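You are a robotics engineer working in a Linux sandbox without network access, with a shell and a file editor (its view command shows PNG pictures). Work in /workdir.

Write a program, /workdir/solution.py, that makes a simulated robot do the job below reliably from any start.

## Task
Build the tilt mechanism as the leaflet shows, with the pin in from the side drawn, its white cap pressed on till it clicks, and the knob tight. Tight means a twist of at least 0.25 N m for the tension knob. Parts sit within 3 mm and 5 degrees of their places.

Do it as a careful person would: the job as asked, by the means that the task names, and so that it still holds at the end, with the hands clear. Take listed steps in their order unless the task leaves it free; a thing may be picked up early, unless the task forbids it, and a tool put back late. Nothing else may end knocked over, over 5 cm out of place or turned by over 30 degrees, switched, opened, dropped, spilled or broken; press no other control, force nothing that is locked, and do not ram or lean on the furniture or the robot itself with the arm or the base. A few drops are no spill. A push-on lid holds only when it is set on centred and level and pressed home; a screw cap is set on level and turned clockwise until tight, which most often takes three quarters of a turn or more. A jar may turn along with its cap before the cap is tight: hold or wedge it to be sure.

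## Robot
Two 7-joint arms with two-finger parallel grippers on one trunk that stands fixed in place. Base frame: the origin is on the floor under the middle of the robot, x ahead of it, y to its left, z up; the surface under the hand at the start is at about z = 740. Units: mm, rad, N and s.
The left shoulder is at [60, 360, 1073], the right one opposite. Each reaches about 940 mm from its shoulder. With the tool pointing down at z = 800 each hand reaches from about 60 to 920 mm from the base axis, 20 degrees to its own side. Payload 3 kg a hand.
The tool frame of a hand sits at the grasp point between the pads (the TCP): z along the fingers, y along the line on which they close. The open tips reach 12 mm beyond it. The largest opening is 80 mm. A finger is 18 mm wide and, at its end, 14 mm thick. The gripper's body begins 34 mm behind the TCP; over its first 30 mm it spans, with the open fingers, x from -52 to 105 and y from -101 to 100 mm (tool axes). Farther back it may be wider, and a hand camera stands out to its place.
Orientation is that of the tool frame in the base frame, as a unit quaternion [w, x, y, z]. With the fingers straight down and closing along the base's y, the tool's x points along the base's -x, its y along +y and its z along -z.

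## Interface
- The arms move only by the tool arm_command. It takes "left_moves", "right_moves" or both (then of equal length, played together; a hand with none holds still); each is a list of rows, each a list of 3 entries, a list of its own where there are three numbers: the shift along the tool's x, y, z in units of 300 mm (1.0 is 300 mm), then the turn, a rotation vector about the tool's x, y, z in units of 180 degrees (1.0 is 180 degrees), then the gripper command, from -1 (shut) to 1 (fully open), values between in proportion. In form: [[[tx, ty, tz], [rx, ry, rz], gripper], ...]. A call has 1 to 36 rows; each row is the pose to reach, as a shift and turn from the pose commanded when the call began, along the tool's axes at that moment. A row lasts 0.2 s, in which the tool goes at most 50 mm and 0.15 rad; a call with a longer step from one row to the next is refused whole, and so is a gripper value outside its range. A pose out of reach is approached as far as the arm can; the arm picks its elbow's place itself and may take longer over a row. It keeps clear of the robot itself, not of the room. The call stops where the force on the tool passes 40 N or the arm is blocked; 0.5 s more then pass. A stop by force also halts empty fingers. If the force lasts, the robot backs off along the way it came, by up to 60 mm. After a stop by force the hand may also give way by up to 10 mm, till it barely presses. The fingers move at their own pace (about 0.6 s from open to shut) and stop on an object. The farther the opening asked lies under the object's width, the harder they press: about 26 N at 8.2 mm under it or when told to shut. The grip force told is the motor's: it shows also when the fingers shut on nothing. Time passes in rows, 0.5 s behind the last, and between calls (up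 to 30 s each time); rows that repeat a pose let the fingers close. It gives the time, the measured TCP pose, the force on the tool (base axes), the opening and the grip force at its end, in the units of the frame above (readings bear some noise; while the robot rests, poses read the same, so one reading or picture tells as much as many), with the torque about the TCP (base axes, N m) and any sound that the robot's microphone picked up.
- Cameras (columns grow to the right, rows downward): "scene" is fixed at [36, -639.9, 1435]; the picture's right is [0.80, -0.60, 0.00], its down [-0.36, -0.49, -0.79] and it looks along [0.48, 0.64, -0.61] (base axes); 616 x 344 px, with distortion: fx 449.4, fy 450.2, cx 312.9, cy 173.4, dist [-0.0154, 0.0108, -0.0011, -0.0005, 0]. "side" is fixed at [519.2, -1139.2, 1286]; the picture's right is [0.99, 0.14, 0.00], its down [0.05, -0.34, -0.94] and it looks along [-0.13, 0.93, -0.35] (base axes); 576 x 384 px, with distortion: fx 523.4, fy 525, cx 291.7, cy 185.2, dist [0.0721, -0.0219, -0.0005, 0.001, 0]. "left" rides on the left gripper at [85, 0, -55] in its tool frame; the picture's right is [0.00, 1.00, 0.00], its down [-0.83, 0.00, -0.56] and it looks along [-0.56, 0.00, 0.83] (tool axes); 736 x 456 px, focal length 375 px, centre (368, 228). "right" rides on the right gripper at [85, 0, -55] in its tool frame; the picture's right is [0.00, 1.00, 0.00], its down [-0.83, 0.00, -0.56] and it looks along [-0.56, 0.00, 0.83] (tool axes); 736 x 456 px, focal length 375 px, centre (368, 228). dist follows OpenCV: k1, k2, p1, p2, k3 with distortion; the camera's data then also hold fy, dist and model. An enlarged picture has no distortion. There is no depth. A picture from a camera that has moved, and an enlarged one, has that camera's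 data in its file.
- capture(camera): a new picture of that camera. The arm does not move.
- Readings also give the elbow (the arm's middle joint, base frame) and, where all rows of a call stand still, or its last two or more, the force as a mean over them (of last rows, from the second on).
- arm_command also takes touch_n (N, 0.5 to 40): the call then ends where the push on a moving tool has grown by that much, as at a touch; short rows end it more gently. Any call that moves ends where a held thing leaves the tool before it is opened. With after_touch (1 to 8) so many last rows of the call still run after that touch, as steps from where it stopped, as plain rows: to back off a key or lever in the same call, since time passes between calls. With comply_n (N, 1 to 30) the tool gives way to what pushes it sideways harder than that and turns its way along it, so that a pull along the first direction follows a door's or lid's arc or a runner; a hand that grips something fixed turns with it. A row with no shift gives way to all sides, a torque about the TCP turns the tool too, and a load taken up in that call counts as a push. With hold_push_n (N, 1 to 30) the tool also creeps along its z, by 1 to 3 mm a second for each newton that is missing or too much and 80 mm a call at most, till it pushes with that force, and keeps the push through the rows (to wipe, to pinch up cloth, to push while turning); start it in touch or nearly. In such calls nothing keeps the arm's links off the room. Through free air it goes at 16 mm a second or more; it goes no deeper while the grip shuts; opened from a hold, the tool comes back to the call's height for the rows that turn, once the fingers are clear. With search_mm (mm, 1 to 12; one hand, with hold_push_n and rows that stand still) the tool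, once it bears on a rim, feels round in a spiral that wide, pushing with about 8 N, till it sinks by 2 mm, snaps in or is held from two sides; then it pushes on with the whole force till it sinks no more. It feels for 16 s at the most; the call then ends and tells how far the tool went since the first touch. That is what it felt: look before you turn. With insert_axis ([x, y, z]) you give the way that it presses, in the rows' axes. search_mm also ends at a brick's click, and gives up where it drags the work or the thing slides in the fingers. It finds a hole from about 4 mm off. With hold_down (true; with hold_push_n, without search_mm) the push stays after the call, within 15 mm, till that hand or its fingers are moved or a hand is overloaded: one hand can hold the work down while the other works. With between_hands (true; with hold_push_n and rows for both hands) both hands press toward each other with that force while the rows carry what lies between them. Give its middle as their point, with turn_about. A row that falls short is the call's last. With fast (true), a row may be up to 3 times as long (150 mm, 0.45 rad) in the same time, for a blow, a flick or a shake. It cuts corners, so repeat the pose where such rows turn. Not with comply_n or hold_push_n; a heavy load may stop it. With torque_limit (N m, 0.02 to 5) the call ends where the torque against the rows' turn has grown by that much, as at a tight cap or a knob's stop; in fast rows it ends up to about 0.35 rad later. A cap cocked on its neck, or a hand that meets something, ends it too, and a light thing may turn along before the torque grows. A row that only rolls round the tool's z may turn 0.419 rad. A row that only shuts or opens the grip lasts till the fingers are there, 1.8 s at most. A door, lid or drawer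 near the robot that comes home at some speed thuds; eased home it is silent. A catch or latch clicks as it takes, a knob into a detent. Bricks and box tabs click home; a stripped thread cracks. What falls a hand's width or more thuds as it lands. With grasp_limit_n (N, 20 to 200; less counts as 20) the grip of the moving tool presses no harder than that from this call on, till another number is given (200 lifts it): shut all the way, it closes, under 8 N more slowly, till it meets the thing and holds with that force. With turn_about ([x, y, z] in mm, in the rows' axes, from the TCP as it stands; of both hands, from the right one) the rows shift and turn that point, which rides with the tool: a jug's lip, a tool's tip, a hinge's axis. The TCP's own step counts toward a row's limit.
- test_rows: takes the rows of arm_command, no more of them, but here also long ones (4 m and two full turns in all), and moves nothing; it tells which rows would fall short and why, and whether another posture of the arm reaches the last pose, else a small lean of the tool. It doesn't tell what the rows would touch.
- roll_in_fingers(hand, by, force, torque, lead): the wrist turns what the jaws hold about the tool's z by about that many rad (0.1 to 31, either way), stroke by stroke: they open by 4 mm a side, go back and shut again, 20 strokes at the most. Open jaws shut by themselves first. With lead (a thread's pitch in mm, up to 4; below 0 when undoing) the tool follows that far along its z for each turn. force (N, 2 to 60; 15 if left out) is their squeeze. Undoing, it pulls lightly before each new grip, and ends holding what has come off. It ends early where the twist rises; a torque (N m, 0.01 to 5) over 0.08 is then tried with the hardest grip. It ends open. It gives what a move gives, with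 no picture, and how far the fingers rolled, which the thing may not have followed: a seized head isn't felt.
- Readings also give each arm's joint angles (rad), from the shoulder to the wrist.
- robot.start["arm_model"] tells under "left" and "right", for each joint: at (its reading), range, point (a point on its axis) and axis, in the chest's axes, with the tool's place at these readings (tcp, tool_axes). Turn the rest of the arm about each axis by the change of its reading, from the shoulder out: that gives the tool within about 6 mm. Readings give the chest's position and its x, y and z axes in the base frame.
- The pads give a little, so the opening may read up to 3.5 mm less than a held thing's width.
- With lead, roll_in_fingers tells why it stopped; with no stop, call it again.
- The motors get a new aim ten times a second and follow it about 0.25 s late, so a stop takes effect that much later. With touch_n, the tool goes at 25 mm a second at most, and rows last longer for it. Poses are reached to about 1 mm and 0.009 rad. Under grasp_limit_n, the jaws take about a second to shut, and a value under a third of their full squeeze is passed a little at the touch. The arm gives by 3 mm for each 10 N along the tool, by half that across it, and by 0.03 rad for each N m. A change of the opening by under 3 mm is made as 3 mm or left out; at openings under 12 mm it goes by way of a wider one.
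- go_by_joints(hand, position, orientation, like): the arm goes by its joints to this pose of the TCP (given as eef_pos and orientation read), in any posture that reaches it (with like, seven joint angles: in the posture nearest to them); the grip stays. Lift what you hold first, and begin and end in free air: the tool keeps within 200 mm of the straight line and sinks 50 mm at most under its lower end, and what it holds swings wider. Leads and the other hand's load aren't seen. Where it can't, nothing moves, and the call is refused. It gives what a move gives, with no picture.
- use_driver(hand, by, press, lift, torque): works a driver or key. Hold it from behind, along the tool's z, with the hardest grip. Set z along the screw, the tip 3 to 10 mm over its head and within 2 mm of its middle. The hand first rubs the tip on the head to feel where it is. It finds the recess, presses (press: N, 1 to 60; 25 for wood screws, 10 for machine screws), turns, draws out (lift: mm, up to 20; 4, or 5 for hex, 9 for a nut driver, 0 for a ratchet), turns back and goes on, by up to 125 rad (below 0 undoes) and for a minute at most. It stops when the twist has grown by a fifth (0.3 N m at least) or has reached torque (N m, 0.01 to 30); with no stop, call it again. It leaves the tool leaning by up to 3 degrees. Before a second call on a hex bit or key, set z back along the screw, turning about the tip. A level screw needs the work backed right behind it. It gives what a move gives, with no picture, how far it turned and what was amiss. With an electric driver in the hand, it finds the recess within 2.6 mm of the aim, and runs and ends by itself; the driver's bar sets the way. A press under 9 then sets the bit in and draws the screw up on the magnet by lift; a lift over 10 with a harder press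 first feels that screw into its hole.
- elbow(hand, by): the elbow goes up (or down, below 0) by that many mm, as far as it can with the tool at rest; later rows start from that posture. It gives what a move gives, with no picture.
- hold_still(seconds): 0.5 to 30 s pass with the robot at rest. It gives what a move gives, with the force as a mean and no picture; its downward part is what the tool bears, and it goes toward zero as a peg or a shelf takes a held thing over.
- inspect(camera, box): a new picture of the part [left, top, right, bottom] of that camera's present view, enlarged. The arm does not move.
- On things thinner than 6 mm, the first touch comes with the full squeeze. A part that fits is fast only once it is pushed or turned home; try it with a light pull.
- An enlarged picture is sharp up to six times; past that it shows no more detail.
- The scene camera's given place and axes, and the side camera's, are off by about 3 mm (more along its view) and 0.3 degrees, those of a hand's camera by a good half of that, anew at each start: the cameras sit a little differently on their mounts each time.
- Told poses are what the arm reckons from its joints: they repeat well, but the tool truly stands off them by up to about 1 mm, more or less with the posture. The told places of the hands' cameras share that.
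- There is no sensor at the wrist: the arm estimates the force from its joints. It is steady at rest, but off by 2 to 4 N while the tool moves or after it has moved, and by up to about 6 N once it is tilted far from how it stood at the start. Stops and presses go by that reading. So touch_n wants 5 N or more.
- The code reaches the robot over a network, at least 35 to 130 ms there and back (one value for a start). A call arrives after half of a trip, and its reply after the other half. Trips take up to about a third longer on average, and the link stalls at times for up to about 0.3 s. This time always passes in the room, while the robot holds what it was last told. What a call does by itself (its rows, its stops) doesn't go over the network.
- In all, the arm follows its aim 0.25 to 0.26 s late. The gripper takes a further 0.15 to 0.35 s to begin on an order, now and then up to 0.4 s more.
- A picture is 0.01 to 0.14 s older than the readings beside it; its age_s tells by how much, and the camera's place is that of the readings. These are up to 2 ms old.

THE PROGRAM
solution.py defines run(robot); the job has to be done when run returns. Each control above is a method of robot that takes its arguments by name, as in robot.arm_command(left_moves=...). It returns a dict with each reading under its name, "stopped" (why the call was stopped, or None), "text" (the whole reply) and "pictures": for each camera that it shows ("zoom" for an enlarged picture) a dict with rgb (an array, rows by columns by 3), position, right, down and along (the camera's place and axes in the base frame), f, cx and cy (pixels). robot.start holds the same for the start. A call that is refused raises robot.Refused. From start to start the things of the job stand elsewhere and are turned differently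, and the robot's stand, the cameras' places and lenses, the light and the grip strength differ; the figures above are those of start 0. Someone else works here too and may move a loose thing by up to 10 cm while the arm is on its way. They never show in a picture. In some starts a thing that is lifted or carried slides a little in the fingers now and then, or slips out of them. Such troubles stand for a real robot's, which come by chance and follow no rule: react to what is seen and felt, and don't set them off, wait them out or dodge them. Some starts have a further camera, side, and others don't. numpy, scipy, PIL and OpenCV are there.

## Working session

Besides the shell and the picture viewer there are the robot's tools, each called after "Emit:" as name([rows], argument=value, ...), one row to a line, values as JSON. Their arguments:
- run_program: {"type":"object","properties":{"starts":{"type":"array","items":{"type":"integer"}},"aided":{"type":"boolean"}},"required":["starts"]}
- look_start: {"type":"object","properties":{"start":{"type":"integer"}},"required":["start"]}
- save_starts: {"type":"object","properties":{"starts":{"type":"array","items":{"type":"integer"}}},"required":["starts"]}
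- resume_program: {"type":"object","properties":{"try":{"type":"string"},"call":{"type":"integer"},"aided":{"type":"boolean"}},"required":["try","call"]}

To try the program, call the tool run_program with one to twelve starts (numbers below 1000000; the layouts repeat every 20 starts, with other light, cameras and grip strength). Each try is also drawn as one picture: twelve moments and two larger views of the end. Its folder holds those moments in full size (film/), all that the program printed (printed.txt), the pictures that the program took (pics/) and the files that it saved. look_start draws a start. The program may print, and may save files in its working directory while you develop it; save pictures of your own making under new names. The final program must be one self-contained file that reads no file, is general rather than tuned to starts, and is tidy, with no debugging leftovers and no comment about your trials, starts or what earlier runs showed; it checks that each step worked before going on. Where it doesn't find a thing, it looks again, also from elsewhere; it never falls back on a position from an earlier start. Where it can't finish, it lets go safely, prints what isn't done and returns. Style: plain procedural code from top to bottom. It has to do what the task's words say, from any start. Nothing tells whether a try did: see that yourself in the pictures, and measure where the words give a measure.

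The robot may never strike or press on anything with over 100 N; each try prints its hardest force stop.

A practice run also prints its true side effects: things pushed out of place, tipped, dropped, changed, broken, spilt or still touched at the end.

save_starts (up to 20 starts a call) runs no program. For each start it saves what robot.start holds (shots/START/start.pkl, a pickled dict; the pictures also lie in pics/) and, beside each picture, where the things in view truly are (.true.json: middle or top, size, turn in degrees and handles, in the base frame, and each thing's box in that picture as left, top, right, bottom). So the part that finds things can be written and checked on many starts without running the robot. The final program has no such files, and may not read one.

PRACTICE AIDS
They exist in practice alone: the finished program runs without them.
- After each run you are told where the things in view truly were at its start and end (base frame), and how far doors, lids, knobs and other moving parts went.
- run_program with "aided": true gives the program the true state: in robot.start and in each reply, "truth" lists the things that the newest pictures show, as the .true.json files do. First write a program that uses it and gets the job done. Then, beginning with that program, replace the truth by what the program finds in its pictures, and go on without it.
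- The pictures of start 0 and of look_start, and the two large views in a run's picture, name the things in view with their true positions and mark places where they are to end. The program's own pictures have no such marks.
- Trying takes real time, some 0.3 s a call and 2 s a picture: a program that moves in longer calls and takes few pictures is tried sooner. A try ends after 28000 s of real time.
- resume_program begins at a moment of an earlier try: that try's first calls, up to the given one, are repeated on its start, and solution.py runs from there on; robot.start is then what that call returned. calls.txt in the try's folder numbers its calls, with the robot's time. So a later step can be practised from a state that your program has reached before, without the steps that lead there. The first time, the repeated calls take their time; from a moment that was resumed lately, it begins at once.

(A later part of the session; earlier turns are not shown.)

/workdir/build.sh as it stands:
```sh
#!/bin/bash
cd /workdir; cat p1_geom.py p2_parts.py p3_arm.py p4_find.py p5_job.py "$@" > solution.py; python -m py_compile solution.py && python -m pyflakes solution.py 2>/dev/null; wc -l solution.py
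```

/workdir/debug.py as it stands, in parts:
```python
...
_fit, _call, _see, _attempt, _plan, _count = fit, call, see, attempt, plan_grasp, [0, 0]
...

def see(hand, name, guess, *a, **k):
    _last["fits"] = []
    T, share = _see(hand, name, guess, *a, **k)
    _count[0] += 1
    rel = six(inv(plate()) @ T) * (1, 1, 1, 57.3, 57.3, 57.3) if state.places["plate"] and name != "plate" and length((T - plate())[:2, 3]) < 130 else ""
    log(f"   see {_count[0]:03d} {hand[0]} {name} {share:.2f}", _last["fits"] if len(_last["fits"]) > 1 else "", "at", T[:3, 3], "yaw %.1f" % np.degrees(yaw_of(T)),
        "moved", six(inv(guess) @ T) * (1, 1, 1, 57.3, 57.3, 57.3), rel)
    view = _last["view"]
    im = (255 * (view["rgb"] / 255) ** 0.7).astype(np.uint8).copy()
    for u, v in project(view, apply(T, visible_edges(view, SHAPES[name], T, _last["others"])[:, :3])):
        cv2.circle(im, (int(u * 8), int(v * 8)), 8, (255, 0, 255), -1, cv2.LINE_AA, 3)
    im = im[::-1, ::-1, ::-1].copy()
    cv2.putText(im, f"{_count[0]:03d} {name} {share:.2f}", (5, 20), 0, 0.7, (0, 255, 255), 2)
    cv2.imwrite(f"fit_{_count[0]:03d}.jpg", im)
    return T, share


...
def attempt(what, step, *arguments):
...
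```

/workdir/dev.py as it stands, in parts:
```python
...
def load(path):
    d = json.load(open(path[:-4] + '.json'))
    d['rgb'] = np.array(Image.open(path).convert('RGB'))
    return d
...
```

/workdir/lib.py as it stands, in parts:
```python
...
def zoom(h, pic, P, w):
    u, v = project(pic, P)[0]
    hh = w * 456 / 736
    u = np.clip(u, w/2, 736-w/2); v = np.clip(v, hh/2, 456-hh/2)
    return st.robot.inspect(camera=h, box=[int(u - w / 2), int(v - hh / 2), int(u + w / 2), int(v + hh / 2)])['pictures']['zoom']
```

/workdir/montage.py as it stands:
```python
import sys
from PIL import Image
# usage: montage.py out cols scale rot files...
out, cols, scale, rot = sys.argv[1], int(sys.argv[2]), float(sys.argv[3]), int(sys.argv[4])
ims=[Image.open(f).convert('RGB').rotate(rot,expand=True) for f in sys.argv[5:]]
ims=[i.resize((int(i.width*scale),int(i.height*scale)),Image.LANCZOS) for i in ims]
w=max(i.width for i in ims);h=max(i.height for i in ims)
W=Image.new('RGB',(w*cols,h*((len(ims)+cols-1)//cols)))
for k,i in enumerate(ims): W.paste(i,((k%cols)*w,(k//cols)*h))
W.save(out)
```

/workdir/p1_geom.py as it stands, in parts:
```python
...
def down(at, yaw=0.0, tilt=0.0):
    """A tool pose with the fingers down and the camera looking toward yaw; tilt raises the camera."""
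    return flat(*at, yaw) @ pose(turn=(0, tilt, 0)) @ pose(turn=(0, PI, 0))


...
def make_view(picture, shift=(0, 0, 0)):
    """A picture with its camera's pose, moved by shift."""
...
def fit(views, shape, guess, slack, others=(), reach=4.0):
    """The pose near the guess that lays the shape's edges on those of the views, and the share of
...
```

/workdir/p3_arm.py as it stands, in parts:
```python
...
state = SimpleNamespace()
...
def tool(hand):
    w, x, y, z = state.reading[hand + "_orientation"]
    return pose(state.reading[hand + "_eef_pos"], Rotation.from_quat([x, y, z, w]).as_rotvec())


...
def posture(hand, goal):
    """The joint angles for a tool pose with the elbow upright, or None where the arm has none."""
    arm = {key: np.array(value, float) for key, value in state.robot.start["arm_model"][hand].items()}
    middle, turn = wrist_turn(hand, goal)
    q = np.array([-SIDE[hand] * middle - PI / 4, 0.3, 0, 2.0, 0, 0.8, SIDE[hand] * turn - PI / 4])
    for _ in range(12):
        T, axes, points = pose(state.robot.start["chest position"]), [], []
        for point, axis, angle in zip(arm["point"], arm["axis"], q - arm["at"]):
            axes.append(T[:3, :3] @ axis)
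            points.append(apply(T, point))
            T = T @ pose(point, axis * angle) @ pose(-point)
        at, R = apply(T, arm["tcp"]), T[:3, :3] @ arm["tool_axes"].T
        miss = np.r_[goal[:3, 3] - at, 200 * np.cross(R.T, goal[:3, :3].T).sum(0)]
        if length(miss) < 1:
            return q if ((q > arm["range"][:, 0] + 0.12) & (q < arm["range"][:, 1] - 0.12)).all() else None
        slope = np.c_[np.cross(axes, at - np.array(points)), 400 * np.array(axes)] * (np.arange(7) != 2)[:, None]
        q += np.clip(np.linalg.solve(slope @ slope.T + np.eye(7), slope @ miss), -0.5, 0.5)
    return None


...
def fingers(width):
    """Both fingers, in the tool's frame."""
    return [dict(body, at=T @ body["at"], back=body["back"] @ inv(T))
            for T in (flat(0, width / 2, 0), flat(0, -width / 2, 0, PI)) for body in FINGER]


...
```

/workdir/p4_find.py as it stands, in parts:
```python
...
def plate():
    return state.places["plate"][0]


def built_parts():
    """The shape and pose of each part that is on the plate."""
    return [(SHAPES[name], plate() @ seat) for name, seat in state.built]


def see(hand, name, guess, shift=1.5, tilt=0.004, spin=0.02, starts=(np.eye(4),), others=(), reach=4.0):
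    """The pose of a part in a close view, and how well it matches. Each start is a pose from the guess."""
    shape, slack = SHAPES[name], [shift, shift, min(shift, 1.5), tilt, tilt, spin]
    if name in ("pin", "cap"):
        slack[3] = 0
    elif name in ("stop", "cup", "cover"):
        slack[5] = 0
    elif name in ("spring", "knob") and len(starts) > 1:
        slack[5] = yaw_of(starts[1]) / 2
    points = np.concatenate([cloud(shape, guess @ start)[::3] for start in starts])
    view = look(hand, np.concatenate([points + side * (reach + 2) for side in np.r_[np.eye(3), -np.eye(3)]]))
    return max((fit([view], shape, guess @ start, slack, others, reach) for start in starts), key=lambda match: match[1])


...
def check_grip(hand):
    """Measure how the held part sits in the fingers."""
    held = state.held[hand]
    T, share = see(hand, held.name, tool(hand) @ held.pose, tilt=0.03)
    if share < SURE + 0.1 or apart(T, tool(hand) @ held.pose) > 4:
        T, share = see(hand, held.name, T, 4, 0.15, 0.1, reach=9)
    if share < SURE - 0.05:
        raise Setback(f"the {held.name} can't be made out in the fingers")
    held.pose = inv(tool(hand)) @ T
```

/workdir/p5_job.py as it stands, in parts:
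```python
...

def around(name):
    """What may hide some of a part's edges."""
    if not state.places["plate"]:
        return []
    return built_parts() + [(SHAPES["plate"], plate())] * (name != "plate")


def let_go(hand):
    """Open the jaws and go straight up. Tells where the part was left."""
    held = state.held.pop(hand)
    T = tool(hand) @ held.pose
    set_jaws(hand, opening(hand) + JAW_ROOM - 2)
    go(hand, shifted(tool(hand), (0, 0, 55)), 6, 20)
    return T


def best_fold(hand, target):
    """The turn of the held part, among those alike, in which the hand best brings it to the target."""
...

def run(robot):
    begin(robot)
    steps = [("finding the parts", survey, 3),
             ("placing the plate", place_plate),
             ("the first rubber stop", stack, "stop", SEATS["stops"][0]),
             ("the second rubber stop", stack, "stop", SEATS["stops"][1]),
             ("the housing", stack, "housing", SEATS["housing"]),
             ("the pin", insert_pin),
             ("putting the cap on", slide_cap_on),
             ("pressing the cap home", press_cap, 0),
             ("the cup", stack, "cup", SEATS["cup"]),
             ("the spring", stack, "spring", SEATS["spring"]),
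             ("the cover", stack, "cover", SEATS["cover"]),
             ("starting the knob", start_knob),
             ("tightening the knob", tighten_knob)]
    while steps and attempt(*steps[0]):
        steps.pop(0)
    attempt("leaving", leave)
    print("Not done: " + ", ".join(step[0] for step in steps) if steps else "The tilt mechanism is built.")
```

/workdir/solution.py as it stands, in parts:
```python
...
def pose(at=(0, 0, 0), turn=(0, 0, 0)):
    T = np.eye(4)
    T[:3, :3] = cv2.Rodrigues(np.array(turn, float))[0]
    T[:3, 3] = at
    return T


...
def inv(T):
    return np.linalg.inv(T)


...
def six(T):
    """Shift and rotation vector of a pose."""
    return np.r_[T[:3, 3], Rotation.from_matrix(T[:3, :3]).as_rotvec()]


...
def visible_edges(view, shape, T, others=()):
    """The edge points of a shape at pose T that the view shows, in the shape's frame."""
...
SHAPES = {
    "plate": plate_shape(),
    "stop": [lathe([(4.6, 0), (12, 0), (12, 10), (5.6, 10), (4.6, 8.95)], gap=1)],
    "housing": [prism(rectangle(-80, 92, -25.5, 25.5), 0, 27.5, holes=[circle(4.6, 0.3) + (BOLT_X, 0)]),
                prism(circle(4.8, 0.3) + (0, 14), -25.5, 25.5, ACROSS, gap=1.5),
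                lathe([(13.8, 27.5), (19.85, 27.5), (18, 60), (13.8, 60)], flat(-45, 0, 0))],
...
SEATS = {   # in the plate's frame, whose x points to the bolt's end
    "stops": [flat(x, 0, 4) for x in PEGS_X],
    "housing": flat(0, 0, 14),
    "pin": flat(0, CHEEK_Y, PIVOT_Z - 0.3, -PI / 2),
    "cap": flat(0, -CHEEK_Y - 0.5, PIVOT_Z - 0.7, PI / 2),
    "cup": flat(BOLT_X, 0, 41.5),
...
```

```bash
cd /workdir && cut -c1-220 runs/022_start62/log.txt | sed -n 1,140p; ls runs/022_start62; cat runs/022_start62/printed.txt | head -60
```

```text
===== finding the parts after call 2
      [3 t=2] l 1 [ 406.2  325.5 1060.1] yaw -0 F [-0.4 -1.4  0.2] Mz -0.03 o 79.9 g 0.1 q [ 0.01 -0.62  0.09  0.05] Ey 354  
      [4 t=2] r 1 [ 479.4  -77.  1059.6] yaw -0 F [ 1.  -0.8  0. ] Mz -0.1 o 79.9 g 0.1 q [ 0.5  -0.11  0.09  0.58] Ey -331  
      [5 t=4] l 7 [ 620.1  189.6 1060.3] yaw -0 F [-0.5  0.8  1.5] Mz 0.14 o 79.9 g 0.1 q [0.09 0.39 0.2  0.29] Ey 326  
      [5 t=4] r 7 [ 619.5 -190.7 1060.2] yaw 0 F [0.6 0.8 1.2] Mz -0.09 o 79.9 g 0.0 q [ 0.3   0.37 -0.06  0.23] Ey -307  
   see 001 l plate 0.85 [0.65, 0.85] at [726.11 154.35 742.56] yaw -131.2 moved [  0.85   4.34  -0.44   0.07   0.36 176.83] 
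   see 002 l housing 0.91 [0.52, 0.91] at [538.21 460.95 738.75] yaw 179.1 moved [ 10.21   3.95  -1.25  -0.19  -0.16 179.16] 
   see 003 l pin 0.74 [0.42, 0.74] at [644.98 481.63 767.89] yaw -90.1 moved [ 65.63   0.02  -2.11   0.4    0.   179.94] 
   see 004 l cap 0.88 [0.88, 0.31, 0.74, 0.48] at [556.93 -30.36 770.42] yaw 89.6 moved [ -1.31  -3.23   1.42  -0.     0.17 -10.42] 
   see 005 l knob 0.19 [0.19, 0.12, 0.12] at [ 766.87 -193.85  739.91] yaw 2.8 moved [-1.13  0.15 -0.09  0.05  0.28  2.79] 
   see 006 l cover 0.98  at [ 772.56 -203.42  739.74] yaw 0.0 moved [ 1.56 -3.42 -0.26 -0.21 -0.15  0.  ] 
   see 007 l cover 0.14  at [749.51 -61.94 739.1 ] yaw 0.0 moved [ 2.51  0.06 -0.9  -0.09 -0.    0.  ] 
   see 008 l knob 0.66 [0.66, 0.19, 0.18] at [750.47 -59.64 739.27] yaw 3.9 moved [ 6.47 -0.64 -0.73 -0.1  -0.08  3.92] 
   see 009 l cup 0.91  at [ 588.31 -168.91  739.24] yaw 0.0 moved [ 0.31  1.09 -0.76 -0.17 -0.06  0.  ] 
   see 010 l cup 0.31  at [ 663.73 -136.18  739.61] yaw 0.0 moved [ 0.73  0.82 -0.39  0.14  0.13 -0.  ] 
   see 011 l stop 0.89  at [481.16 186.97 738.97] yaw -0.0 moved [-1.84 -0.03 -1.03 -0.03  0.15  0.  ] 
   see 012 l stop 0.91  at [497.02  98.25 738.83] yaw -0.0 moved [-0.98  1.25 -1.17 -0.19  0.13 -0.  ] 
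   see 013 l spring 0.80 [0.61, 0.76, 0.78, 0.79, 0.79, 0.78, 0.8, 0.73] at [ 660.49 -128.79  738.65] yaw 168.8 moved [  0.49  -0.79  -1.35  -0.11   0.61 168.77] 
      [21 t=11] l 5 [ 451.5  190.3 1058.9] yaw 0 F [-0.1  0.6  0.5] Mz 0.04 o 79.9 g 0.1 q [ 0.1  -0.12  0.23  0.28] Ey 337  
      [21 t=11] r 5 [ 451.4 -190.  1060.2] yaw 0 F [0.5 0.1 0.8] Mz -0.06 o 79.9 g 0.0 q [ 0.36 -0.12 -0.01  0.3 ] Ey -345  
   see 014 r knob 0.27 [0.27, 0.17, 0.09] at [738.75 -65.78 740.19] yaw 4.9 moved [ 3.75 -0.78  0.19 -0.04 -0.02  4.89] 
      [25 t=15] l 7 [ 688.9  230.1 1061. ] yaw -0 F [-0.3  0.7  1.1] Mz -0.01 o 79.9 g 0.1 q [0.06 0.43 0.16 0.22] Ey 334  
      [25 t=15] r 7 [ 689.3 -230.3 1060.5] yaw -0 F [-0.7  0.   0.1] Mz -0.15 o 79.9 g 0.1 q [ 0.25  0.43 -0.07  0.17] Ey -315  
===== placing the plate after call 27
  plan plate ('left', np.float64(1.66), array([726.11, 154.35, 742.56]), 'gap 100.0', 'tilt 0.00')
      [28 t=19] r 4 [ 540.4 -241.  1049.9] yaw -0 F [ 0.8  0.8 -0.1] Mz -0.12 o 79.9 g 0.1 q [ 0.29 -0.13 -0.04  0.26] Ey -352  
      [29 t=23] l 14 [725.9 180.9 910. ] yaw -102 F [ 1.  -0.8  0.6] Mz 0.02 o 79.9 g 0.0 q [-0.04  0.64  0.38 -1.31] Ey 341  
      [30 t=24] l 4 [736.2 165.5 865.5] yaw -131 F [-0.4 -1.2  1. ] Mz 0.03 o 79.9 g 0.0 q [-0.09  0.78  0.46 -1.78] Ey 349  
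   see 015 l plate 0.85 [0.85, 0.64] at [726.03 153.46 742.29] yaw -131.1 moved [ 0.71  0.53 -0.27  0.15 -0.01  0.05] 
  plan plate ('left', np.float64(1.32), array([726.03, 153.46, 742.29]), 'gap 100.0', 'tilt 0.00')
      [33 t=27] l 2 [736.2 165.9 865.5] yaw -131 F [ 0.2 -0.8  0.8] Mz 0.08 o 73.9 g 0.0 q [-0.09  0.78  0.46 -1.78] Ey 349 {'grasp_limit_n': 200} 
      [34 t=30] l 4 [736.  165.3 803.1] yaw -131 F [ 0.9 -0.6  0.8] Mz 0.03 o 73.9 g 0.1 q [-0.07  0.89  0.43 -1.77] Ey 346 {'touch_n': 12} 
   see 016 l plate 0.89  at [725.7  153.42 742.72] yaw -131.2 moved [ 0.25 -0.22  0.44  0.22 -0.06 -0.05] 
      [36 t=32] l 3 [735.4 164.1 775.4] yaw -131 F [ 0.3 -0.4  0.4] Mz 0.17 o 73.9 g 0.0 q [-0.05  0.94  0.41 -1.76] Ey 343 {'touch_n': 8} 
      [37 t=33] l 2 [735.5 164.3 775.7] yaw -131 F [ 0.4 -0.5  0.4] Mz 0.18 o 64.0 g 0.1 q [-0.05  0.94  0.41 -1.76] Ey 344 {'grasp_limit_n': 200} 
      [38 t=34] l 2 [735.2 164.6 775.5] yaw -131 F [0.3 0.  0.5] Mz -0.01 o 60.1 g 17.5 q [-0.06  0.94  0.41 -1.76] Ey 344 {'grasp_limit_n': 20} 
      [39 t=36] l 2 [735.2 164.8 775.7] yaw -131 F [-1.2  1.4  0.7] Mz -0.22 o 60.1 g 34.7 q [-0.06  0.94  0.41 -1.76] Ey 344 {'grasp_limit_n': 200} 
      [40 t=37] l 1 [735.8 164.8 790.2] yaw -131 F [ 0.5 -0.8 -7.4] Mz -0.17 o 60.1 g 34.8 q [-0.06  0.91  0.41 -1.76] Ey 345  
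      [41 t=40] l 14 [663.  112.  790.1] yaw -52 F [ 0.  -0.4 -8.2] Mz -0.05 o 60.1 g 34.8 q [ 0.22  0.73  0.18 -0.4 ] Ey 287  
      [42 t=43] l 9 [615.3  77.9 790.1] yaw -0 F [-0.3 -0.6 -7.7] Mz 0.01 o 60.1 g 35.0 q [0.46 0.65 0.01 0.48] Ey 246  
   see 017 l plate 0.79  at [628.79  77.7  757.49] yaw -0.2 moved [-1.37 -0.44  0.35  0.05 -0.28 -0.17] 
      [44 t=44] l 1 [616.4  78.7 783.8] yaw 0 F [-0.1 -1.  -7.3] Mz 0.02 o 60.1 g 34.7 q [0.45 0.66 0.01 0.48] Ey 245 {'touch_n': 12} 
      [45 t=45] l 2 [616.   79.3 776. ] yaw 0 F [ 0.2  0.1 -7. ] Mz -0.02 o 60.1 g 35.0 q [0.46 0.68 0.01 0.48] Ey 243 {'touch_n': 8} stopped in row 2 (left hand): the force on the tool changed by as much as was asked; t
      [46 t=46] l 2 [616.3  78.9 775.9] yaw 0 F [ 0.3 -0.1  1.3] Mz 0.01 o 71.9 g 0.1 q [0.46 0.68 0.01 0.48] Ey 243 {'grasp_limit_n': 200} 
      [47 t=48] l 3 [616.   79.  831.8] yaw 0 F [ 0.3 -0.3  0.9] Mz -0.05 o 71.9 g 0.0 q [0.45 0.56 0.02 0.48] Ey 255  
   see 018 l plate 0.86  at [629.95  78.99 742.68] yaw 0.2 moved [ 0.52 -0.25 -0.32 -0.04 -0.02 -0.11] 
===== the first rubber stop after call 48
  plan stop ('left', np.float64(4.26), array([481.16, 186.97, 738.97]), 'gap 42.1', 'tilt 0.18')
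      [49 t=50] l 1 [616.1  78.8 866.6] yaw 0 F [ 0.5 -0.1  0.8] Mz -0.06 o 79.9 g 0.1 q [0.45 0.5  0.02 0.48] Ey 262  
      [50 t=52] l 9 [481.8 186.6 866.4] yaw -60 F [ 0.2 -1.3 -0.5] Mz 0.06 o 79.9 g 0.0 q [ 0.28  0.16  0.13 -0.47] Ey 313  
   see 019 l stop 0.88  at [481.46 186.52 739.36] yaw -0.0 moved [ 0.3  -0.45  0.39 -0.1  -0.02  0.  ] 
  plan stop ('left', np.float64(4.33), array([481.46, 186.52, 739.36]), 'gap 43.2', 'tilt 0.18')
      [53 t=55] l 2 [481.8 186.3 866.4] yaw -60 F [-0.1 -1.3 -0.4] Mz -0.02 o 38.3 g 0.0 q [ 0.28  0.16  0.13 -0.46] Ey 313 {'grasp_limit_n': 200} 
      [54 t=59] l 5 [481.  186.6 782.6] yaw -75 F [ 0.3 -0.8 -0.5] Mz 0.11 o 38.3 g 0.2 q [ 0.3   0.38  0.09 -0.55] Ey 296 {'touch_n': 12} 
   see 020 l stop 0.91  at [481.54 186.65 739.32] yaw -0.0 moved [ 0.08  0.13 -0.03 -0.04 -0.01 -0.  ] 
      [56 t=61] l 3 [481.2 186.7 754.4] yaw -75 F [ 0.  -1.2  0.5] Mz 0.2 o 38.3 g 0.0 q [ 0.32  0.46  0.06 -0.52] Ey 288 {'touch_n': 8} 
      [57 t=62] l 2 [481.2 186.7 754.5] yaw -75 F [ 0.2 -1.3  0.5] Mz 0.21 o 28.1 g 0.0 q [ 0.32  0.46  0.06 -0.52] Ey 288 {'grasp_limit_n': 200} 
      [58 t=63] l 2 [481.2 186.7 754.5] yaw -75 F [ 0.  -1.2  0.7] Mz 0.2 o 21.4 g 17.4 q [ 0.32  0.46  0.06 -0.52] Ey 288 {'grasp_limit_n': 20} 
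      [59 t=64] l 3 [481.8 186.8 866.9] yaw -75 F [ 0.4 -0.2 -0.9] Mz -0.02 o 21.4 g 17.9 q [ 0.25  0.15  0.16 -0.67] Ey 315  
      [60 t=67] l 11 [709.2  79.6 867.8] yaw 0 F [ 0.8 -0.6  1.4] Mz 0.09 o 21.4 g 18.0 q [0.36 0.83 0.04 0.37] Ey 254  
   see 021 l plate 0.73  at [629.63  79.1  742.29] yaw 0.2 moved [-0.31  0.12 -0.4  -0.04 -0.24 -0.05] 
   see 022 l stop 0.72  at [709.62  80.   850.82] yaw 75.3 moved [ 0.16 -0.25 -1.8  -0.83  0.26  0.  ] [ 79.99   0.63 108.53  -0.93  -0.31  75.08]
      [63 t=68] l 1 [708.5  79.  867.4] yaw -0 F [ 0.8 -0.1  0.4] Mz 0.02 o 21.4 g 18.5 q [0.37 0.84 0.04 0.38] Ey 253 {'touch_n': 12} 
      [64 t=72] l 5 [708.4  79.  784.4] yaw -0 F [ 0.3 -0.5  0.4] Mz 0.24 o 21.4 g 17.5 q [0.37 0.98 0.04 0.37] Ey 246 {'touch_n': 12} 
   see 023 l plate 0.82  at [629.67  79.18 742.33] yaw 0.3 moved [ 0.04  0.08  0.05 -0.06 -0.02  0.09] 
   see 024 l stop 0.44  at [710.08  79.29 766.81] yaw 75.1 moved [ 0.06 -1.54 -0.61  0.53  1.24  0.  ] [80.41 -0.29 24.47 -0.09  1.27 74.8 ]
   see 025 l stop 0.35  at [711.21  79.87 766.21] yaw 76.2 moved [  0.86  -0.95  -0.57  -7.36 -10.27   0.57] [ 81.54   0.28  23.88   0.34 -12.32  75.12]
!!!!! SETBACK the stop can't be made out in the fingers
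      [68 t=74] l 3 [708.6  79.3 869.3] yaw -0 F [-0.7  0.2  0.6] Mz -0.04 o 21.4 g 17.6 q [0.37 0.84 0.04 0.38] Ey 253  
      [69 t=75] r 2 [ 540.4 -241.  1050. ] yaw -0 F [ 0.4 -0.2 -0.6] Mz -0.02 o 79.9 g 0.1 q [ 0.29 -0.13 -0.04  0.26] Ey -352 {'grasp_limit_n': 200} 
      [70 t=76] l 1 [708.4  78.9 868.8] yaw 0 F [-0.8  0.   0.6] Mz 0.01 o 21.4 g 17.8 q [0.36 0.83 0.04 0.38] Ey 254  
   see 026 l plate 0.77  at [629.33  78.81 742.58] yaw 0.1 moved [-0.34 -0.37  0.25  0.15 -0.19 -0.2 ] 
   see 027 l stop 0.71  at [709.98  79.13 851.89] yaw 75.5 moved [ 0.15 -1.44  0.08 -0.8  -0.09 -0.  ] [ 80.65   0.2  109.31  -0.84  -0.22  75.41]
      [73 t=77] l 1 [707.2  79.  868.5] yaw -0 F [-0.9 -0.1  0.2] Mz 0.04 o 21.4 g 18.0 q [0.36 0.84 0.04 0.38] Ey 253 {'touch_n': 12} 
      [74 t=81] l 5 [707.3  78.3 784.5] yaw -0 F [ 0.8 -0.2  0.5] Mz 0.18 o 21.4 g 17.7 q [0.37 0.98 0.04 0.37] Ey 246 {'touch_n': 12} 
   see 028 l plate 0.84  at [629.72  79.1  742.14] yaw 0.3 moved [ 0.39  0.29 -0.44 -0.04 -0.02  0.2 ] 
   see 029 l stop 0.42  at [709.02  78.7  766.51] yaw 75.1 moved [ 0.1  -0.29 -1.07 -0.43  2.23 -0.01] [79.29 -0.8  24.37 -1.82  1.54 74.79]
   see 030 l stop 0.36  at [709.94  79.05 766.17] yaw 75.5 moved [ 0.59 -0.79 -0.33 -8.71 -4.55  0.08] [80.21 -0.45 24.03 -6.29 -8.03 74.88]
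!!!!! SETBACK the stop can't be made out in the fingers
      [78 t=82] l 3 [706.8  78.8 868.2] yaw -0 F [ 0.7 -0.1  0.4] Mz 0.13 o 21.4 g 18.2 q [0.36 0.84 0.04 0.38] Ey 253  
      [79 t=83] r 2 [ 540.3 -241.1 1050. ] yaw -0 F [-0.2 -0.1 -0.6] Mz -0.12 o 79.9 g 0.2 q [ 0.29 -0.13 -0.04  0.26] Ey -352 {'grasp_limit_n': 200} 
      [80 t=84] l 1 [707.9  79.3 868.7] yaw -0 F [ 0.4 -0.3  0.5] Mz 0.07 o 21.4 g 18.5 q [0.36 0.84 0.04 0.38] Ey 253  
   see 031 l plate 0.76  at [629.41  79.05 742.39] yaw 0.3 moved [-0.31 -0.05  0.25 -0.06 -0.16 -0.02] 
   see 032 l stop 0.80  at [711.03  79.66 849.48] yaw 75.0 moved [ 0.45 -1.7  -2.3  -1.65 -0.08  0.  ] [ 81.63   0.23 107.09  -1.29  -1.11  74.71]
      [83 t=85] l 1 [705.5  79.1 869.2] yaw 1 F [ 0.6 -0.9  0.5] Mz 0.07 o 21.4 g 17.5 q [0.36 0.85 0.04 0.38] Ey 254 {'touch_n': 12} 
      [84 t=89] l 5 [705.6  78.6 787.1] yaw 0 F [-0.5 -0.6 -0.8] Mz 0.2 o 21.4 g 18.1 q [0.36 1.   0.04 0.37] Ey 246 {'touch_n': 12} 
   see 033 l plate 0.82  at [629.38  78.61 742.66] yaw 0.3 moved [-0.03 -0.44  0.27 -0.14 -0.08  0.06] 
   see 034 l stop 0.41  at [708.68  79.61 767.98] yaw 75.3 moved [ 0.65 -0.34  0.17 -0.59 -1.63  0.01] [79.31  0.56 25.32  0.56 -1.7  74.99]
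   see 035 l stop 0.35  at [707.54  79.84 769.23] yaw 75.3 moved [-0.03  1.15  1.27  0.99 -0.85 -0.01] [78.17  0.79 26.57  1.95 -1.78 74.99]
!!!!! SETBACK the stop can't be made out in the fingers
      [88 t=91] l 3 [705.5  79.1 870.5] yaw 0 F [-1.1 -0.1 -0.7] Mz 0.11 o 21.4 g 17.5 q [0.36 0.86 0.04 0.38] Ey 253  
      [89 t=92] r 2 [ 540.3 -241.1 1050. ] yaw -0 F [ 0.  -0.2 -0.5] Mz -0.09 o 79.9 g 0.1 q [ 0.29 -0.13 -0.04  0.26] Ey -352 {'grasp_limit_n': 200} 
      [90 t=92] l 1 [705.8  79.  871. ] yaw 0 F [-0.9 -0.3 -0.1] Mz 0.07 o 21.4 g 17.8 q [0.36 0.86 0.04 0.38] Ey 253  
   see 036 l plate 0.75  at [629.5   79.08 742.56] yaw 0.2 moved [ 0.13  0.48 -0.1  -0.05 -0.19 -0.08] 
   see 037 l stop 0.80  at [708.63  79.43 851.79] yaw 75.3 moved [ 0.07 -0.23  0.09 -0.16 -0.1  -0.  ] [ 79.12   0.01 109.23  -0.18  -0.05  75.08]
      [93 t=94] l 1 [705.8  79.  871. ] yaw 0 F [-0.9 -0.3  0. ] Mz 0.07 o 21.4 g 17.8 q [0.36 0.86 0.04 0.38] Ey 253 {'touch_n': 12} 
      [94 t=98] l 5 [706.   79.3 787. ] yaw 0 F [ 0.  -1.5  0.1] Mz 0.18 o 21.4 g 17.6 q [0.36 0.99 0.04 0.37] Ey 247 {'touch_n': 12} 
   see 038 l plate 0.83  at [629.45  78.82 742.31] yaw 0.3 moved [-0.05 -0.26 -0.25 -0.09 -0.05  0.05] 
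   see 039 l stop 0.35  at [709.54  79.63 766.96] yaw 75.3 moved [ 0.05 -0.72 -0.83 -0.93 -0.89 -0.01] [80.09  0.4  24.65 -0.29 -1.49 75.  ]
   see 040 l stop 0.37  at [709.82  79.63 766.96] yaw 75.4 moved [ 0.07 -0.27 -0.01  3.43  5.02  0.  ] [80.37  0.4  24.65 -0.65  5.04 74.94]
!!!!! SETBACK the stop can't be made out in the fingers
      [98 t=99] l 3 [705.4  79.  871. ] yaw 0 F [ 0.3 -0.7 -0.5] Mz 0.03 o 21.4 g 18.0 q [0.36 0.86 0.04 0.38] Ey 253  
      [99 t=100] r 2 [ 540.3 -241.1 1050. ] yaw -0 F [ 0.1 -0.3 -0.9] Mz -0.11 o 79.9 g 0.1 q [ 0.29 -0.13 -0.04  0.26] Ey -352 {'grasp_limit_n': 200} 
===== leaving after call 99
      [100 t=103] l 11 [479.8 189.3 871.6] yaw -75 F [-0.9 -0.7  0. ] Mz -0.05 o 21.4 g 18.2 q [ 0.27  0.15  0.16 -0.61] Ey 314  
   see 041 l stop 0.81  at [480.44 185.39 852.01] yaw 0.2 moved [-0.48 -1.36 -0.37 -0.24 -0.12  0.  ] 
      [102 t=108] l 6 [481.4 190.2 767.5] yaw -75 F [-0.2 -0.1  1. ] Mz 0.09 o 21.4 g 17.7 q [ 0.34  0.43  0.06 -0.47] Ey 287 {'touch_n': 12} 
      [103 t=109] l 2 [480.7 190.1 757.7] yaw -75 F [-0.4 -0.8  0.6] Mz 0.08 o 21.4 g 17.5 q [ 0.35  0.46  0.04 -0.45] Ey 283 {'touch_n': 8} 
      [104 t=110] l 2 [480.7 190.1 757.6] yaw -75 F [-0.1 -0.8  0.6] Mz 0.1 o 33.3 g 0.0 q [ 0.35  0.46  0.04 -0.45] Ey 283 {'grasp_limit_n': 200} 
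      [105 t=111] l 3 [481.  190.6 812.8] yaw -75 F [ 0.8 -0.8  1. ] Mz 0.07 o 33.3 g 0.1 q [ 0.31  0.3   0.09 -0.53] Ey 299  
      [106 t=112] l 2 [480.3 190.5 865.9] yaw -75 F [ 0.1 -0.7 -0.9] Mz -0.08 o 33.3 g 0.0 q [ 0.3   0.16  0.13 -0.61] Ey 311  
      [107 t=116] l 11 [ 541.7  517.3 1050.6] yaw -0 F [ 0.6 -0.7  0. ] Mz -0.06 o 33.3 g 0.0 q [-0.09 -0.1  -0.22 -0.29] Ey 382  
calls.txt
film
film.png
fit_001.jpg
fit_002.jpg
fit_003.jpg
fit_004.jpg
fit_005.jpg
fit_006.jpg
fit_007.jpg
fit_008.jpg
fit_009.jpg
fit_010.jpg
fit_011.jpg
fit_012.jpg
fit_013.jpg
fit_014.jpg
fit_015.jpg
fit_016.jpg
fit_017.jpg
fit_018.jpg
fit_019.jpg
fit_020.jpg
fit_021.jpg
fit_022.jpg
fit_023.jpg
fit_024.jpg
fit_025.jpg
fit_026.jpg
fit_027.jpg
fit_028.jpg
fit_029.jpg
fit_030.jpg
fit_031.jpg
fit_032.jpg
fit_033.jpg
fit_034.jpg
fit_035.jpg
fit_036.jpg
fit_037.jpg
fit_038.jpg
fit_039.jpg
fit_040.jpg
fit_041.jpg
log.txt
pics
printed.txt
solution.py
state_2.pkl
state_27.pkl
state_48.pkl
state_99.pkl
the first rubber stop: the stop can't be made out in the fingers
the first rubber stop: the stop can't be made out in the fingers
the first rubber stop: the stop can't be made out in the fingers
the first rubber stop: the stop can't be made out in the fingers
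Not done: the first rubber stop, the second rubber stop, the housing, the pin, putting the cap on, pressing the cap home, the cup, the spring, the cover, starting the knob, tightening the knob
```

View /workdir/start0/pics/000_scene.png

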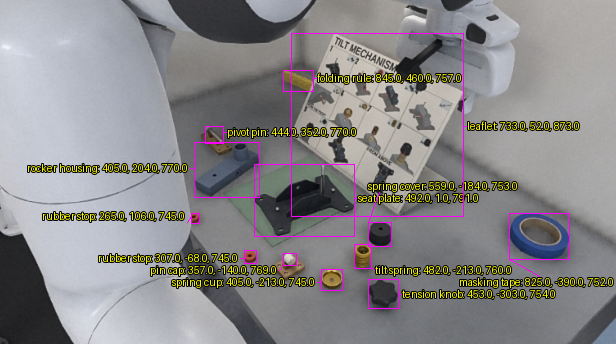

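```bash
cd /workdir && python montage.py /tmp/m.png 2 0.9 0 runs/022_start62/fit_0{20,22,32,24,21,23}.jpg
```

```text
(no output)
```

View /tmp/m.png

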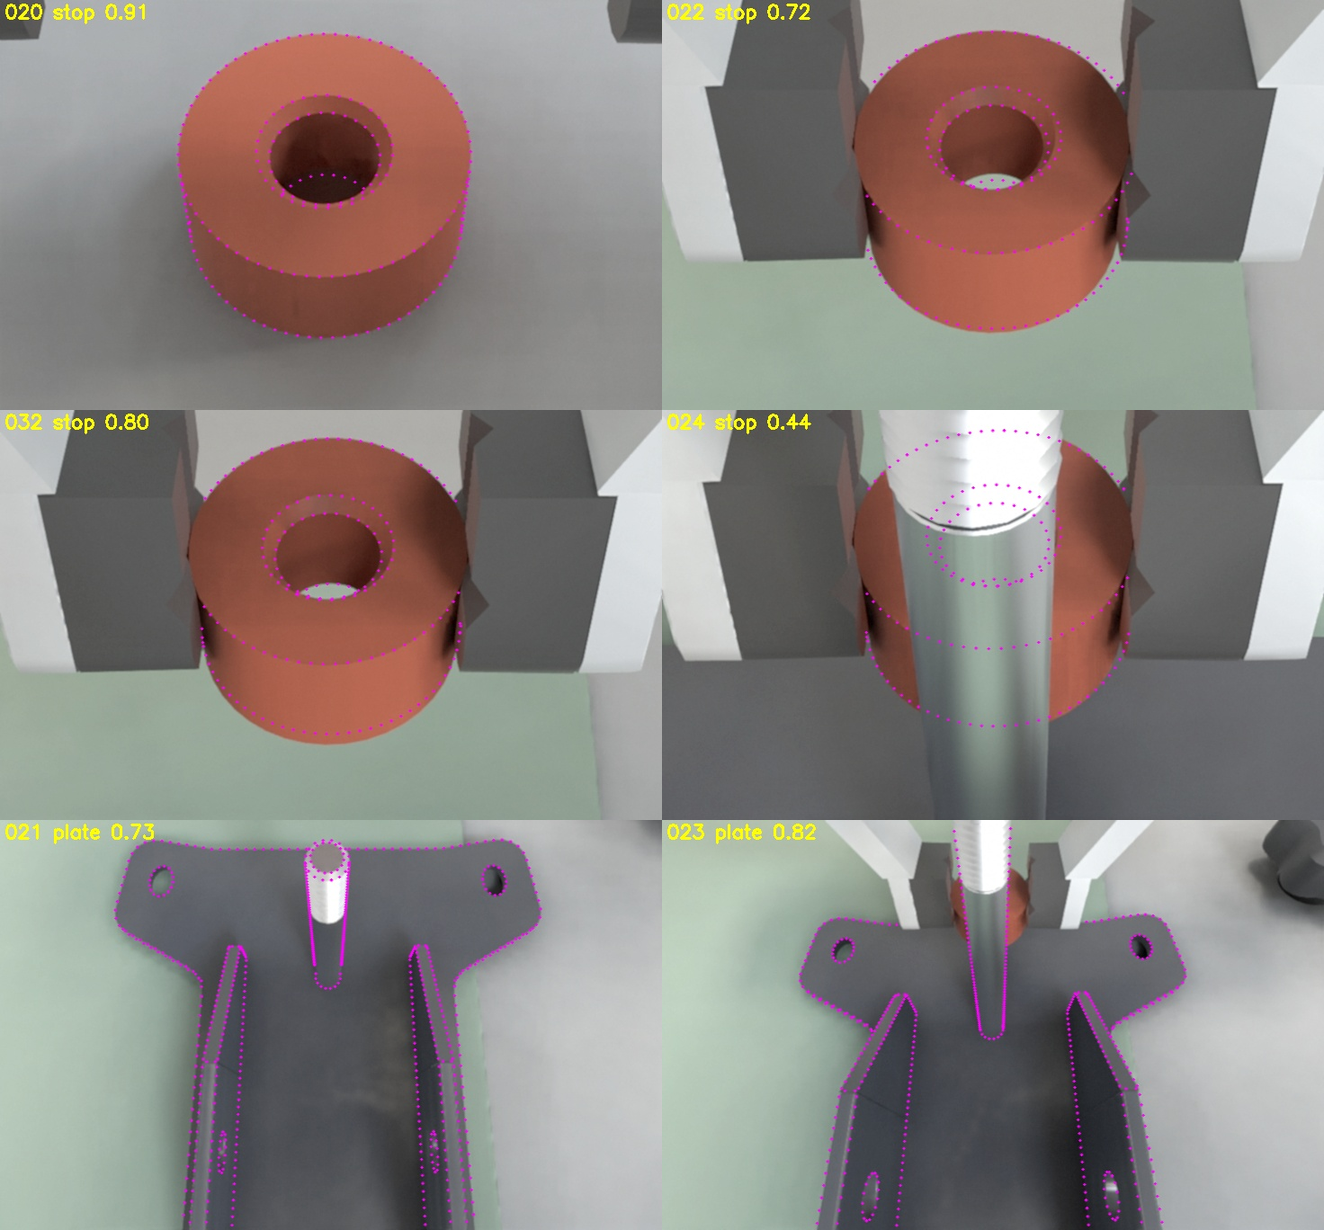

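```bash
cd /workdir && python - <<'E'
import re
def sub(f, a, b):
    s = open(f).read(); assert s.count(a) == 1, (f, a, s.count(a)); open(f, 'w').write(s.replace(a, b))
sub('p3_arm.py', 'state.robot.start["arm_model"]', 'state.reading["arm_model"]')
sub('p3_arm.py', 'state.robot.start["chest position"]', 'state.reading["chest position"]')
sub('p4_find.py', '''    shape, slack = SHAPES[name], [shift, shift, min(shift, 1.5), tilt, tilt, spin]
''', '''    shape, slack = shape_of(hand, name), [shift, shift, min(shift, 1.5), tilt, tilt, spin]
''')
sub('p4_find.py', '''def see(hand''', '''def around(name):
    """What may hide some of a part's edges."""
    if not state.places["plate"]:
        return []
    return built_parts() + [(SHAPES["plate"], plate())] * (name != "plate")


def shape_of(hand, name):
    """The shape of a part; a rubber stop goes oval in the grip."""
    if name != "stop" or hand not in state.held:
        return SHAPES[name]
    turn = pose(turn=six(state.held[hand].pose)[3:])
    oval = inv(turn) @ np.diag([1.03, 0.96, 1, 1]) @ turn
    return [dict(body, at=oval, back=inv(oval)) for body in SHAPES[name]]


def see(hand''')
sub('p5_job.py', '''def around(name):
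    """What may hide some of a part's edges."""
    if not state.places["plate"]:
        return []
    return built_parts() + [(SHAPES["plate"], plate())] * (name != "plate")


''', '')
sub('p4_find.py', 'tool(hand) @ held.pose, tilt=0.03)', 'tool(hand) @ held.pose, tilt=0.03, others=around(held.name))')
sub('p4_find.py', 'T, 4, 0.15, 0.1, reach=9)', 'T, 4, 0.15, 0.1, others=around(held.name), reach=9)')
s = open('p5_job.py').read()
i = s.index('def run(robot):')
s = s[:i] + '''STEPS = [("finding the parts", survey, 3),
         ("placing the plate", place_plate),
         ("the first rubber stop", stack, "stop", SEATS["stops"][0]),
         ("the second rubber stop", stack, "stop", SEATS["stops"][1]),
         ("the housing", stack, "housing", SEATS["housing"]),
         ("the pin", insert_pin),
         ("putting the cap on", slide_cap_on),
         ("pressing the cap home", press_cap, 0),
         ("the cup", stack, "cup", SEATS["cup"]),
         ("the spring", stack, "spring", SEATS["spring"]),
         ("the cover", stack, "cover", SEATS["cover"]),
         ("starting the knob", start_knob),
         ("tightening the knob", tighten_knob)]


def run(robot):
    begin(robot)
    steps = list(STEPS)
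    while steps and attempt(*steps[0]):
        steps.pop(0)
    attempt("leaving", leave)
    print("Not done: " + ", ".join(step[0] for step in steps) if steps else "The tilt mechanism is built.")
'''
open('p5_job.py', 'w').write(s)
sub('debug.py', 'visible_edges(view, SHAPES[name], T,', 'visible_edges(view, shape_of(hand, name), T,')
E
cat > mkresume.sh <<'E'
#!/bin/bash
# usage: mkresume.sh RUNDIR CALL FIRST_STEP [LAST_STEP]  -> builds a solution.py for resume_program
cd /workdir
cat > resume.py <<F


def begin(robot):
    import pickle
    vars(state).update(pickle.load(open("/workdir/runs/$1/state_$2.pkl", "rb")), robot=robot)
    state.reading = {**state.reading, **robot.start}
    _count[1] = $2
    STEPS[:] = STEPS[$3:${4:-None}]
F
./build.sh debug.py resume.py
E
chmod +x mkresume.sh; tail -3 runs/022_start62/calls.txt | cut -c1-150; sed -n 46,50p runs/022_start62/calls.txt | cut -c1-150
cat > t12.py <<'E'
from off import *
import dev, glob, pickle
st = pickle.load(open('runs/022_start62/state_99.pkl','rb'))
print(sorted(glob.glob('runs/022_start62/pics/*zoom.png'))[19:34])
E
python t12.py
```

```text
105 111.1 s arm_command
106 112.0 s arm_command
107 115.6 s arm_command
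46 46.5 s arm_command
47 47.7 s arm_command
48 47.8 s inspect
49 49.8 s arm_command
50 52.2 s arm_command
['runs/022_start62/pics/064_zoom.png', 'runs/022_start62/pics/072_zoom.png', 'runs/022_start62/pics/073_zoom.png', 'runs/022_start62/pics/077_zoom.png', 'runs/022_start62/pics/078_zoom.png', 'runs/022_start62/pics/079_zoom.png', 'runs/022_start62/pics/083_zoom.png', 'runs/022_start62/pics/084_zoom.png', 'runs/022_start62/pics/088_zoom.png', 'runs/022_start62/pics/089_zoom.png', 'runs/022_start62/pics/090_zoom.png', 'runs/022_start62/pics/094_zoom.png', 'runs/022_start62/pics/095_zoom.png', 'runs/022_start62/pics/099_zoom.png', 'runs/022_start62/pics/100_zoom.png']
```

```bash
cd /workdir && cat > t12.py <<'E'
from off import *
import dev, glob, pickle
st = pickle.load(open('runs/022_start62/state_99.pkl','rb'))
cam = st['cameras']['left']
held = st['held']['left']
print(six(held.pose))
for n in (64, 73, 84):
    pic = dev.load(f'runs/022_start62/pics/{n:03d}_zoom.png')
    v0 = make_view(pic); Tt = v0['T'] @ inv(cam.mount)
    v = make_view(pic, Tt[:3,:3] @ cam.shift); v['hand'] = [(fingers(21.4), Tt)]
    # pick-time pose
    g = Tt @ inv(down((0,0,15),0,0.18))
    for sx, sy in [(1,1),(1.02,0.97),(1.03,0.96),(1.03,0.98),(1.04,0.98),(1.05,0.97),(1.05,0.95),(1.02,0.95), (1.04,0.96)]:
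        oval = np.diag([sx, sy, 1, 1])
        sh = [dict(b, at=oval, back=inv(oval)) for b in SHAPES['stop']]
        T, s = fit([v], sh, g, [1.5,1.5,1.5,.03,.03,0])
        print(n, sx, sy, round(s,2), six(inv(g) @ T)*(1,1,1,57,57,57))
E
python t12.py
```

```text
[-7.29  0.15 18.    1.8   2.34  0.24]
64 1 1 0.18 [-0.25  0.96 -0.09 -0.15  0.05 -0.  ]
64 1.02 0.97 0.19 [-0.07  0.65 -0.   -0.04  0.12 -0.  ]
64 1.03 0.96 0.21 [ 0.37  0.44 -0.02 -0.11 -0.65  0.  ]
64 1.03 0.98 0.16 [-0.01  1.34  0.1  -0.13  0.12 -0.  ]
64 1.04 0.98 0.17 [ 0.06  1.33  0.16 -0.13  0.13 -0.  ]
64 1.05 0.97 0.16 [-0.11  0.72  0.21 -0.14  0.65 -0.  ]
64 1.05 0.95 0.18 [-0.03  0.48  0.19 -0.16  0.46  0.  ]
64 1.02 0.95 0.2 [-0.16  0.49  0.07 -0.04  0.29 -0.  ]
64 1.04 0.96 0.2 [ 0.17  1.68  0.06 -0.31 -0.13  0.  ]
73 1 1 0.7 [ 2.11 -0.19 -1.94 -0.46 -1.44  0.  ]
73 1.02 0.97 0.92 [ 1.44 -0.12 -1.45 -0.97 -0.2  -0.  ]
73 1.03 0.96 0.92 [ 1.34 -0.1  -1.4  -0.88  0.22 -0.  ]
73 1.03 0.98 0.91 [ 2.01 -0.1  -2.04 -0.93 -0.05  0.  ]
73 1.04 0.98 0.91 [ 2.2  -0.11 -2.27 -0.99  0.26  0.  ]
73 1.05 0.97 0.91 [ 2.12 -0.1  -2.23 -0.9   0.65  0.  ]
73 1.05 0.95 0.91 [ 1.43 -0.04 -1.56 -0.54  0.93 -0.  ]
73 1.02 0.95 0.91 [ 0.78 -0.09 -0.82 -0.76  0.08  0.  ]
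73 1.04 0.96 0.92 [ 1.56 -0.08 -1.66 -0.79  0.5  -0.  ]
84 1 1 0.73 [ 2.09 -0.2  -1.9  -0.43 -1.5  -0.  ]
84 1.02 0.97 0.95 [ 1.45 -0.12 -1.46 -0.99 -0.24 -0.  ]
84 1.03 0.96 0.95 [ 1.33 -0.11 -1.39 -0.94  0.19  0.  ]
84 1.03 0.98 0.95 [ 2.   -0.11 -2.03 -0.99 -0.08  0.  ]
84 1.04 0.98 0.95 [ 2.21 -0.11 -2.28 -1.    0.21  0.  ]
84 1.05 0.97 0.95 [ 2.11 -0.1  -2.22 -0.94  0.62  0.  ]
84 1.05 0.95 0.94 [ 1.43 -0.04 -1.57 -0.54  0.89 -0.  ]
84 1.02 0.95 0.95 [ 0.76 -0.1  -0.8  -0.85  0.06  0.  ]
84 1.04 0.96 0.95 [ 1.54 -0.1  -1.64 -0.86  0.49  0.  ]
```

```bash
cd /workdir && sed -i 's/for sx, sy in .*/for sx, sy in [(1,0.93),(1,0.94),(1.01,0.94),(1.01,0.93),(1.0,0.95),(1.015,0.93)]:/; s/for n in (64, 73, 84)/for n in (73,)/' t12.py && python t12.py
```

```text
[-7.29  0.15 18.    1.8   2.34  0.24]
73 1 0.93 0.91 [-0.36 -0.06  0.37 -0.57 -0.2   0.  ]
73 1 0.94 0.91 [ 0.01 -0.09  0.01 -0.71 -0.37  0.  ]
73 1.01 0.94 0.92 [ 0.2  -0.08 -0.22 -0.69 -0.06  0.  ]
73 1.01 0.93 0.91 [-0.16 -0.06  0.13 -0.55  0.1  -0.  ]
73 1.0 0.95 0.93 [ 0.33 -0.11 -0.3  -0.89 -0.51 -0.  ]
73 1.015 0.93 0.91 [-0.07 -0.05  0.02 -0.54  0.27  0.  ]
```

```bash
cd /workdir && sed -i 's/np.diag(\[1.03, 0.96, 1, 1\])/np.diag([1.005, (opening(hand) + 1) \/ PARTS[name].width, 1, 1])/' p4_find.py && ./mkresume.sh 022_start62 48 2
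```

```text
1376 solution.py
```

Emit:
resume_program(try="022_start62", call=48)

```text
start 62: the program crashed; ended at 244 s after 200 calls; force stops 0; side effects: tm rocker is still touched; picture: runs/023_start62/film.png
truly, at the start (base frame, mm): seat plate middle [726.0, 155.0, 791.0], turned 139.0 degrees; rubber stop middle [497.0, 99.0, 745.0], turned -119.0 degrees; rubber stop middle [481.0, 187.0, 745.0], turned 85.0 degrees; rocker housing middle [532.0, 461.0, 770.0], turned 89.0 degrees; pivot pin middle [644.0, 452.0, 770.0], turned 0.0 degrees; spring cup middle [588.0, -168.0, 745.0], turned 51.0 degrees; tilt spring middle [660.0, -127.0, 760.0], turned 156.0 degrees; spring cover middle [772.0, -203.0, 753.0], turned 126.0 degrees; pin cap middle [557.0, -40.0, 769.0], turned 180.0 degrees; tension knob middle [750.0, -59.0, 754.0], turned 34.0 degrees
truly, at the end (base frame, mm): seat plate middle [630.0, 79.0, 791.0], turned -90.0 degrees; rubber stop middle [563.0, 79.0, 752.0], turned -180.0 degrees; rubber stop middle [709.0, 79.0, 752.0], turned 162.0 degrees; rocker housing middle [630.0, 63.0, 866.0], turned -95.0 degrees; pivot pin middle [644.0, 452.0, 770.0], turned 0.0 degrees; spring cup middle [588.0, -168.0, 745.0], turned 51.0 degrees; tilt spring middle [660.0, -127.0, 760.0], turned 156.0 degrees; spring cover middle [772.0, -203.0, 753.0], turned 126.0 degrees; pin cap middle [557.0, -40.0, 769.0], turned 180.0 degrees; tension knob middle [750.0, -59.0, 754.0], turned 34.0 degrees; leaflet middle [1001.0, 83.0, 873.0], turned -95.0 degrees
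the housing: the plate is not where it was
the housing: the plate is not where it was
the housing: the plate is not where it was
the housing: the plate is not where it was
Traceback (most recent call last):
  File "solution.py", line 1299, in run
    attempt("leaving", leave)
    ~~~~~~~^^^^^^^^^^^^^^^^^^
  File "solution.py", line 1368, in attempt
    return _attempt(what, logged, *arguments)
  File "solution.py", line 1253, in attempt
    step(*arguments)
    ~~~~^^^^^^^^^^^^
  File "solution.py", line 1364, in logged
    step(*a)
    ~~~~^^^^
  File "solution.py", line 1264, in leave
    put_aside(hand, held.source)
    ~~~~~~~~~^^^^^^^^^^^^^^^^^^^
  File "solution.py", line 974, in put_aside
    target = target @ best_fold(hand, target)
                      ~~~~~~~~~^^^^^^^^^^^^^^
  File "solution.py", line 956, in best_fold
    cost, k = easiest(hand, held.name, [target @ fold @ inv(held.pose) for fold in folds], obstacles())
                                                                                           ~~~~~~~~~^^
  File "solution.py", line 788, in obstacles
    return np.concatenate([state.fixed] + [cloud(*thing) for thing in things + built_parts() * len(state.places["plate"])])
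                                                                               ~~~~~~~~~~~^^
  File "solution.py", line 665, in built_parts
    return [(SHAPES[name], plate() @ seat) for name, seat in state.built]
                           ~~~~~^^
  File "solution.py", line 660, in plate
    return state.places["plate"][0]
           ~~~~~~~~~~~~~~~~~~~~~^^^
IndexError: list index out of range
```

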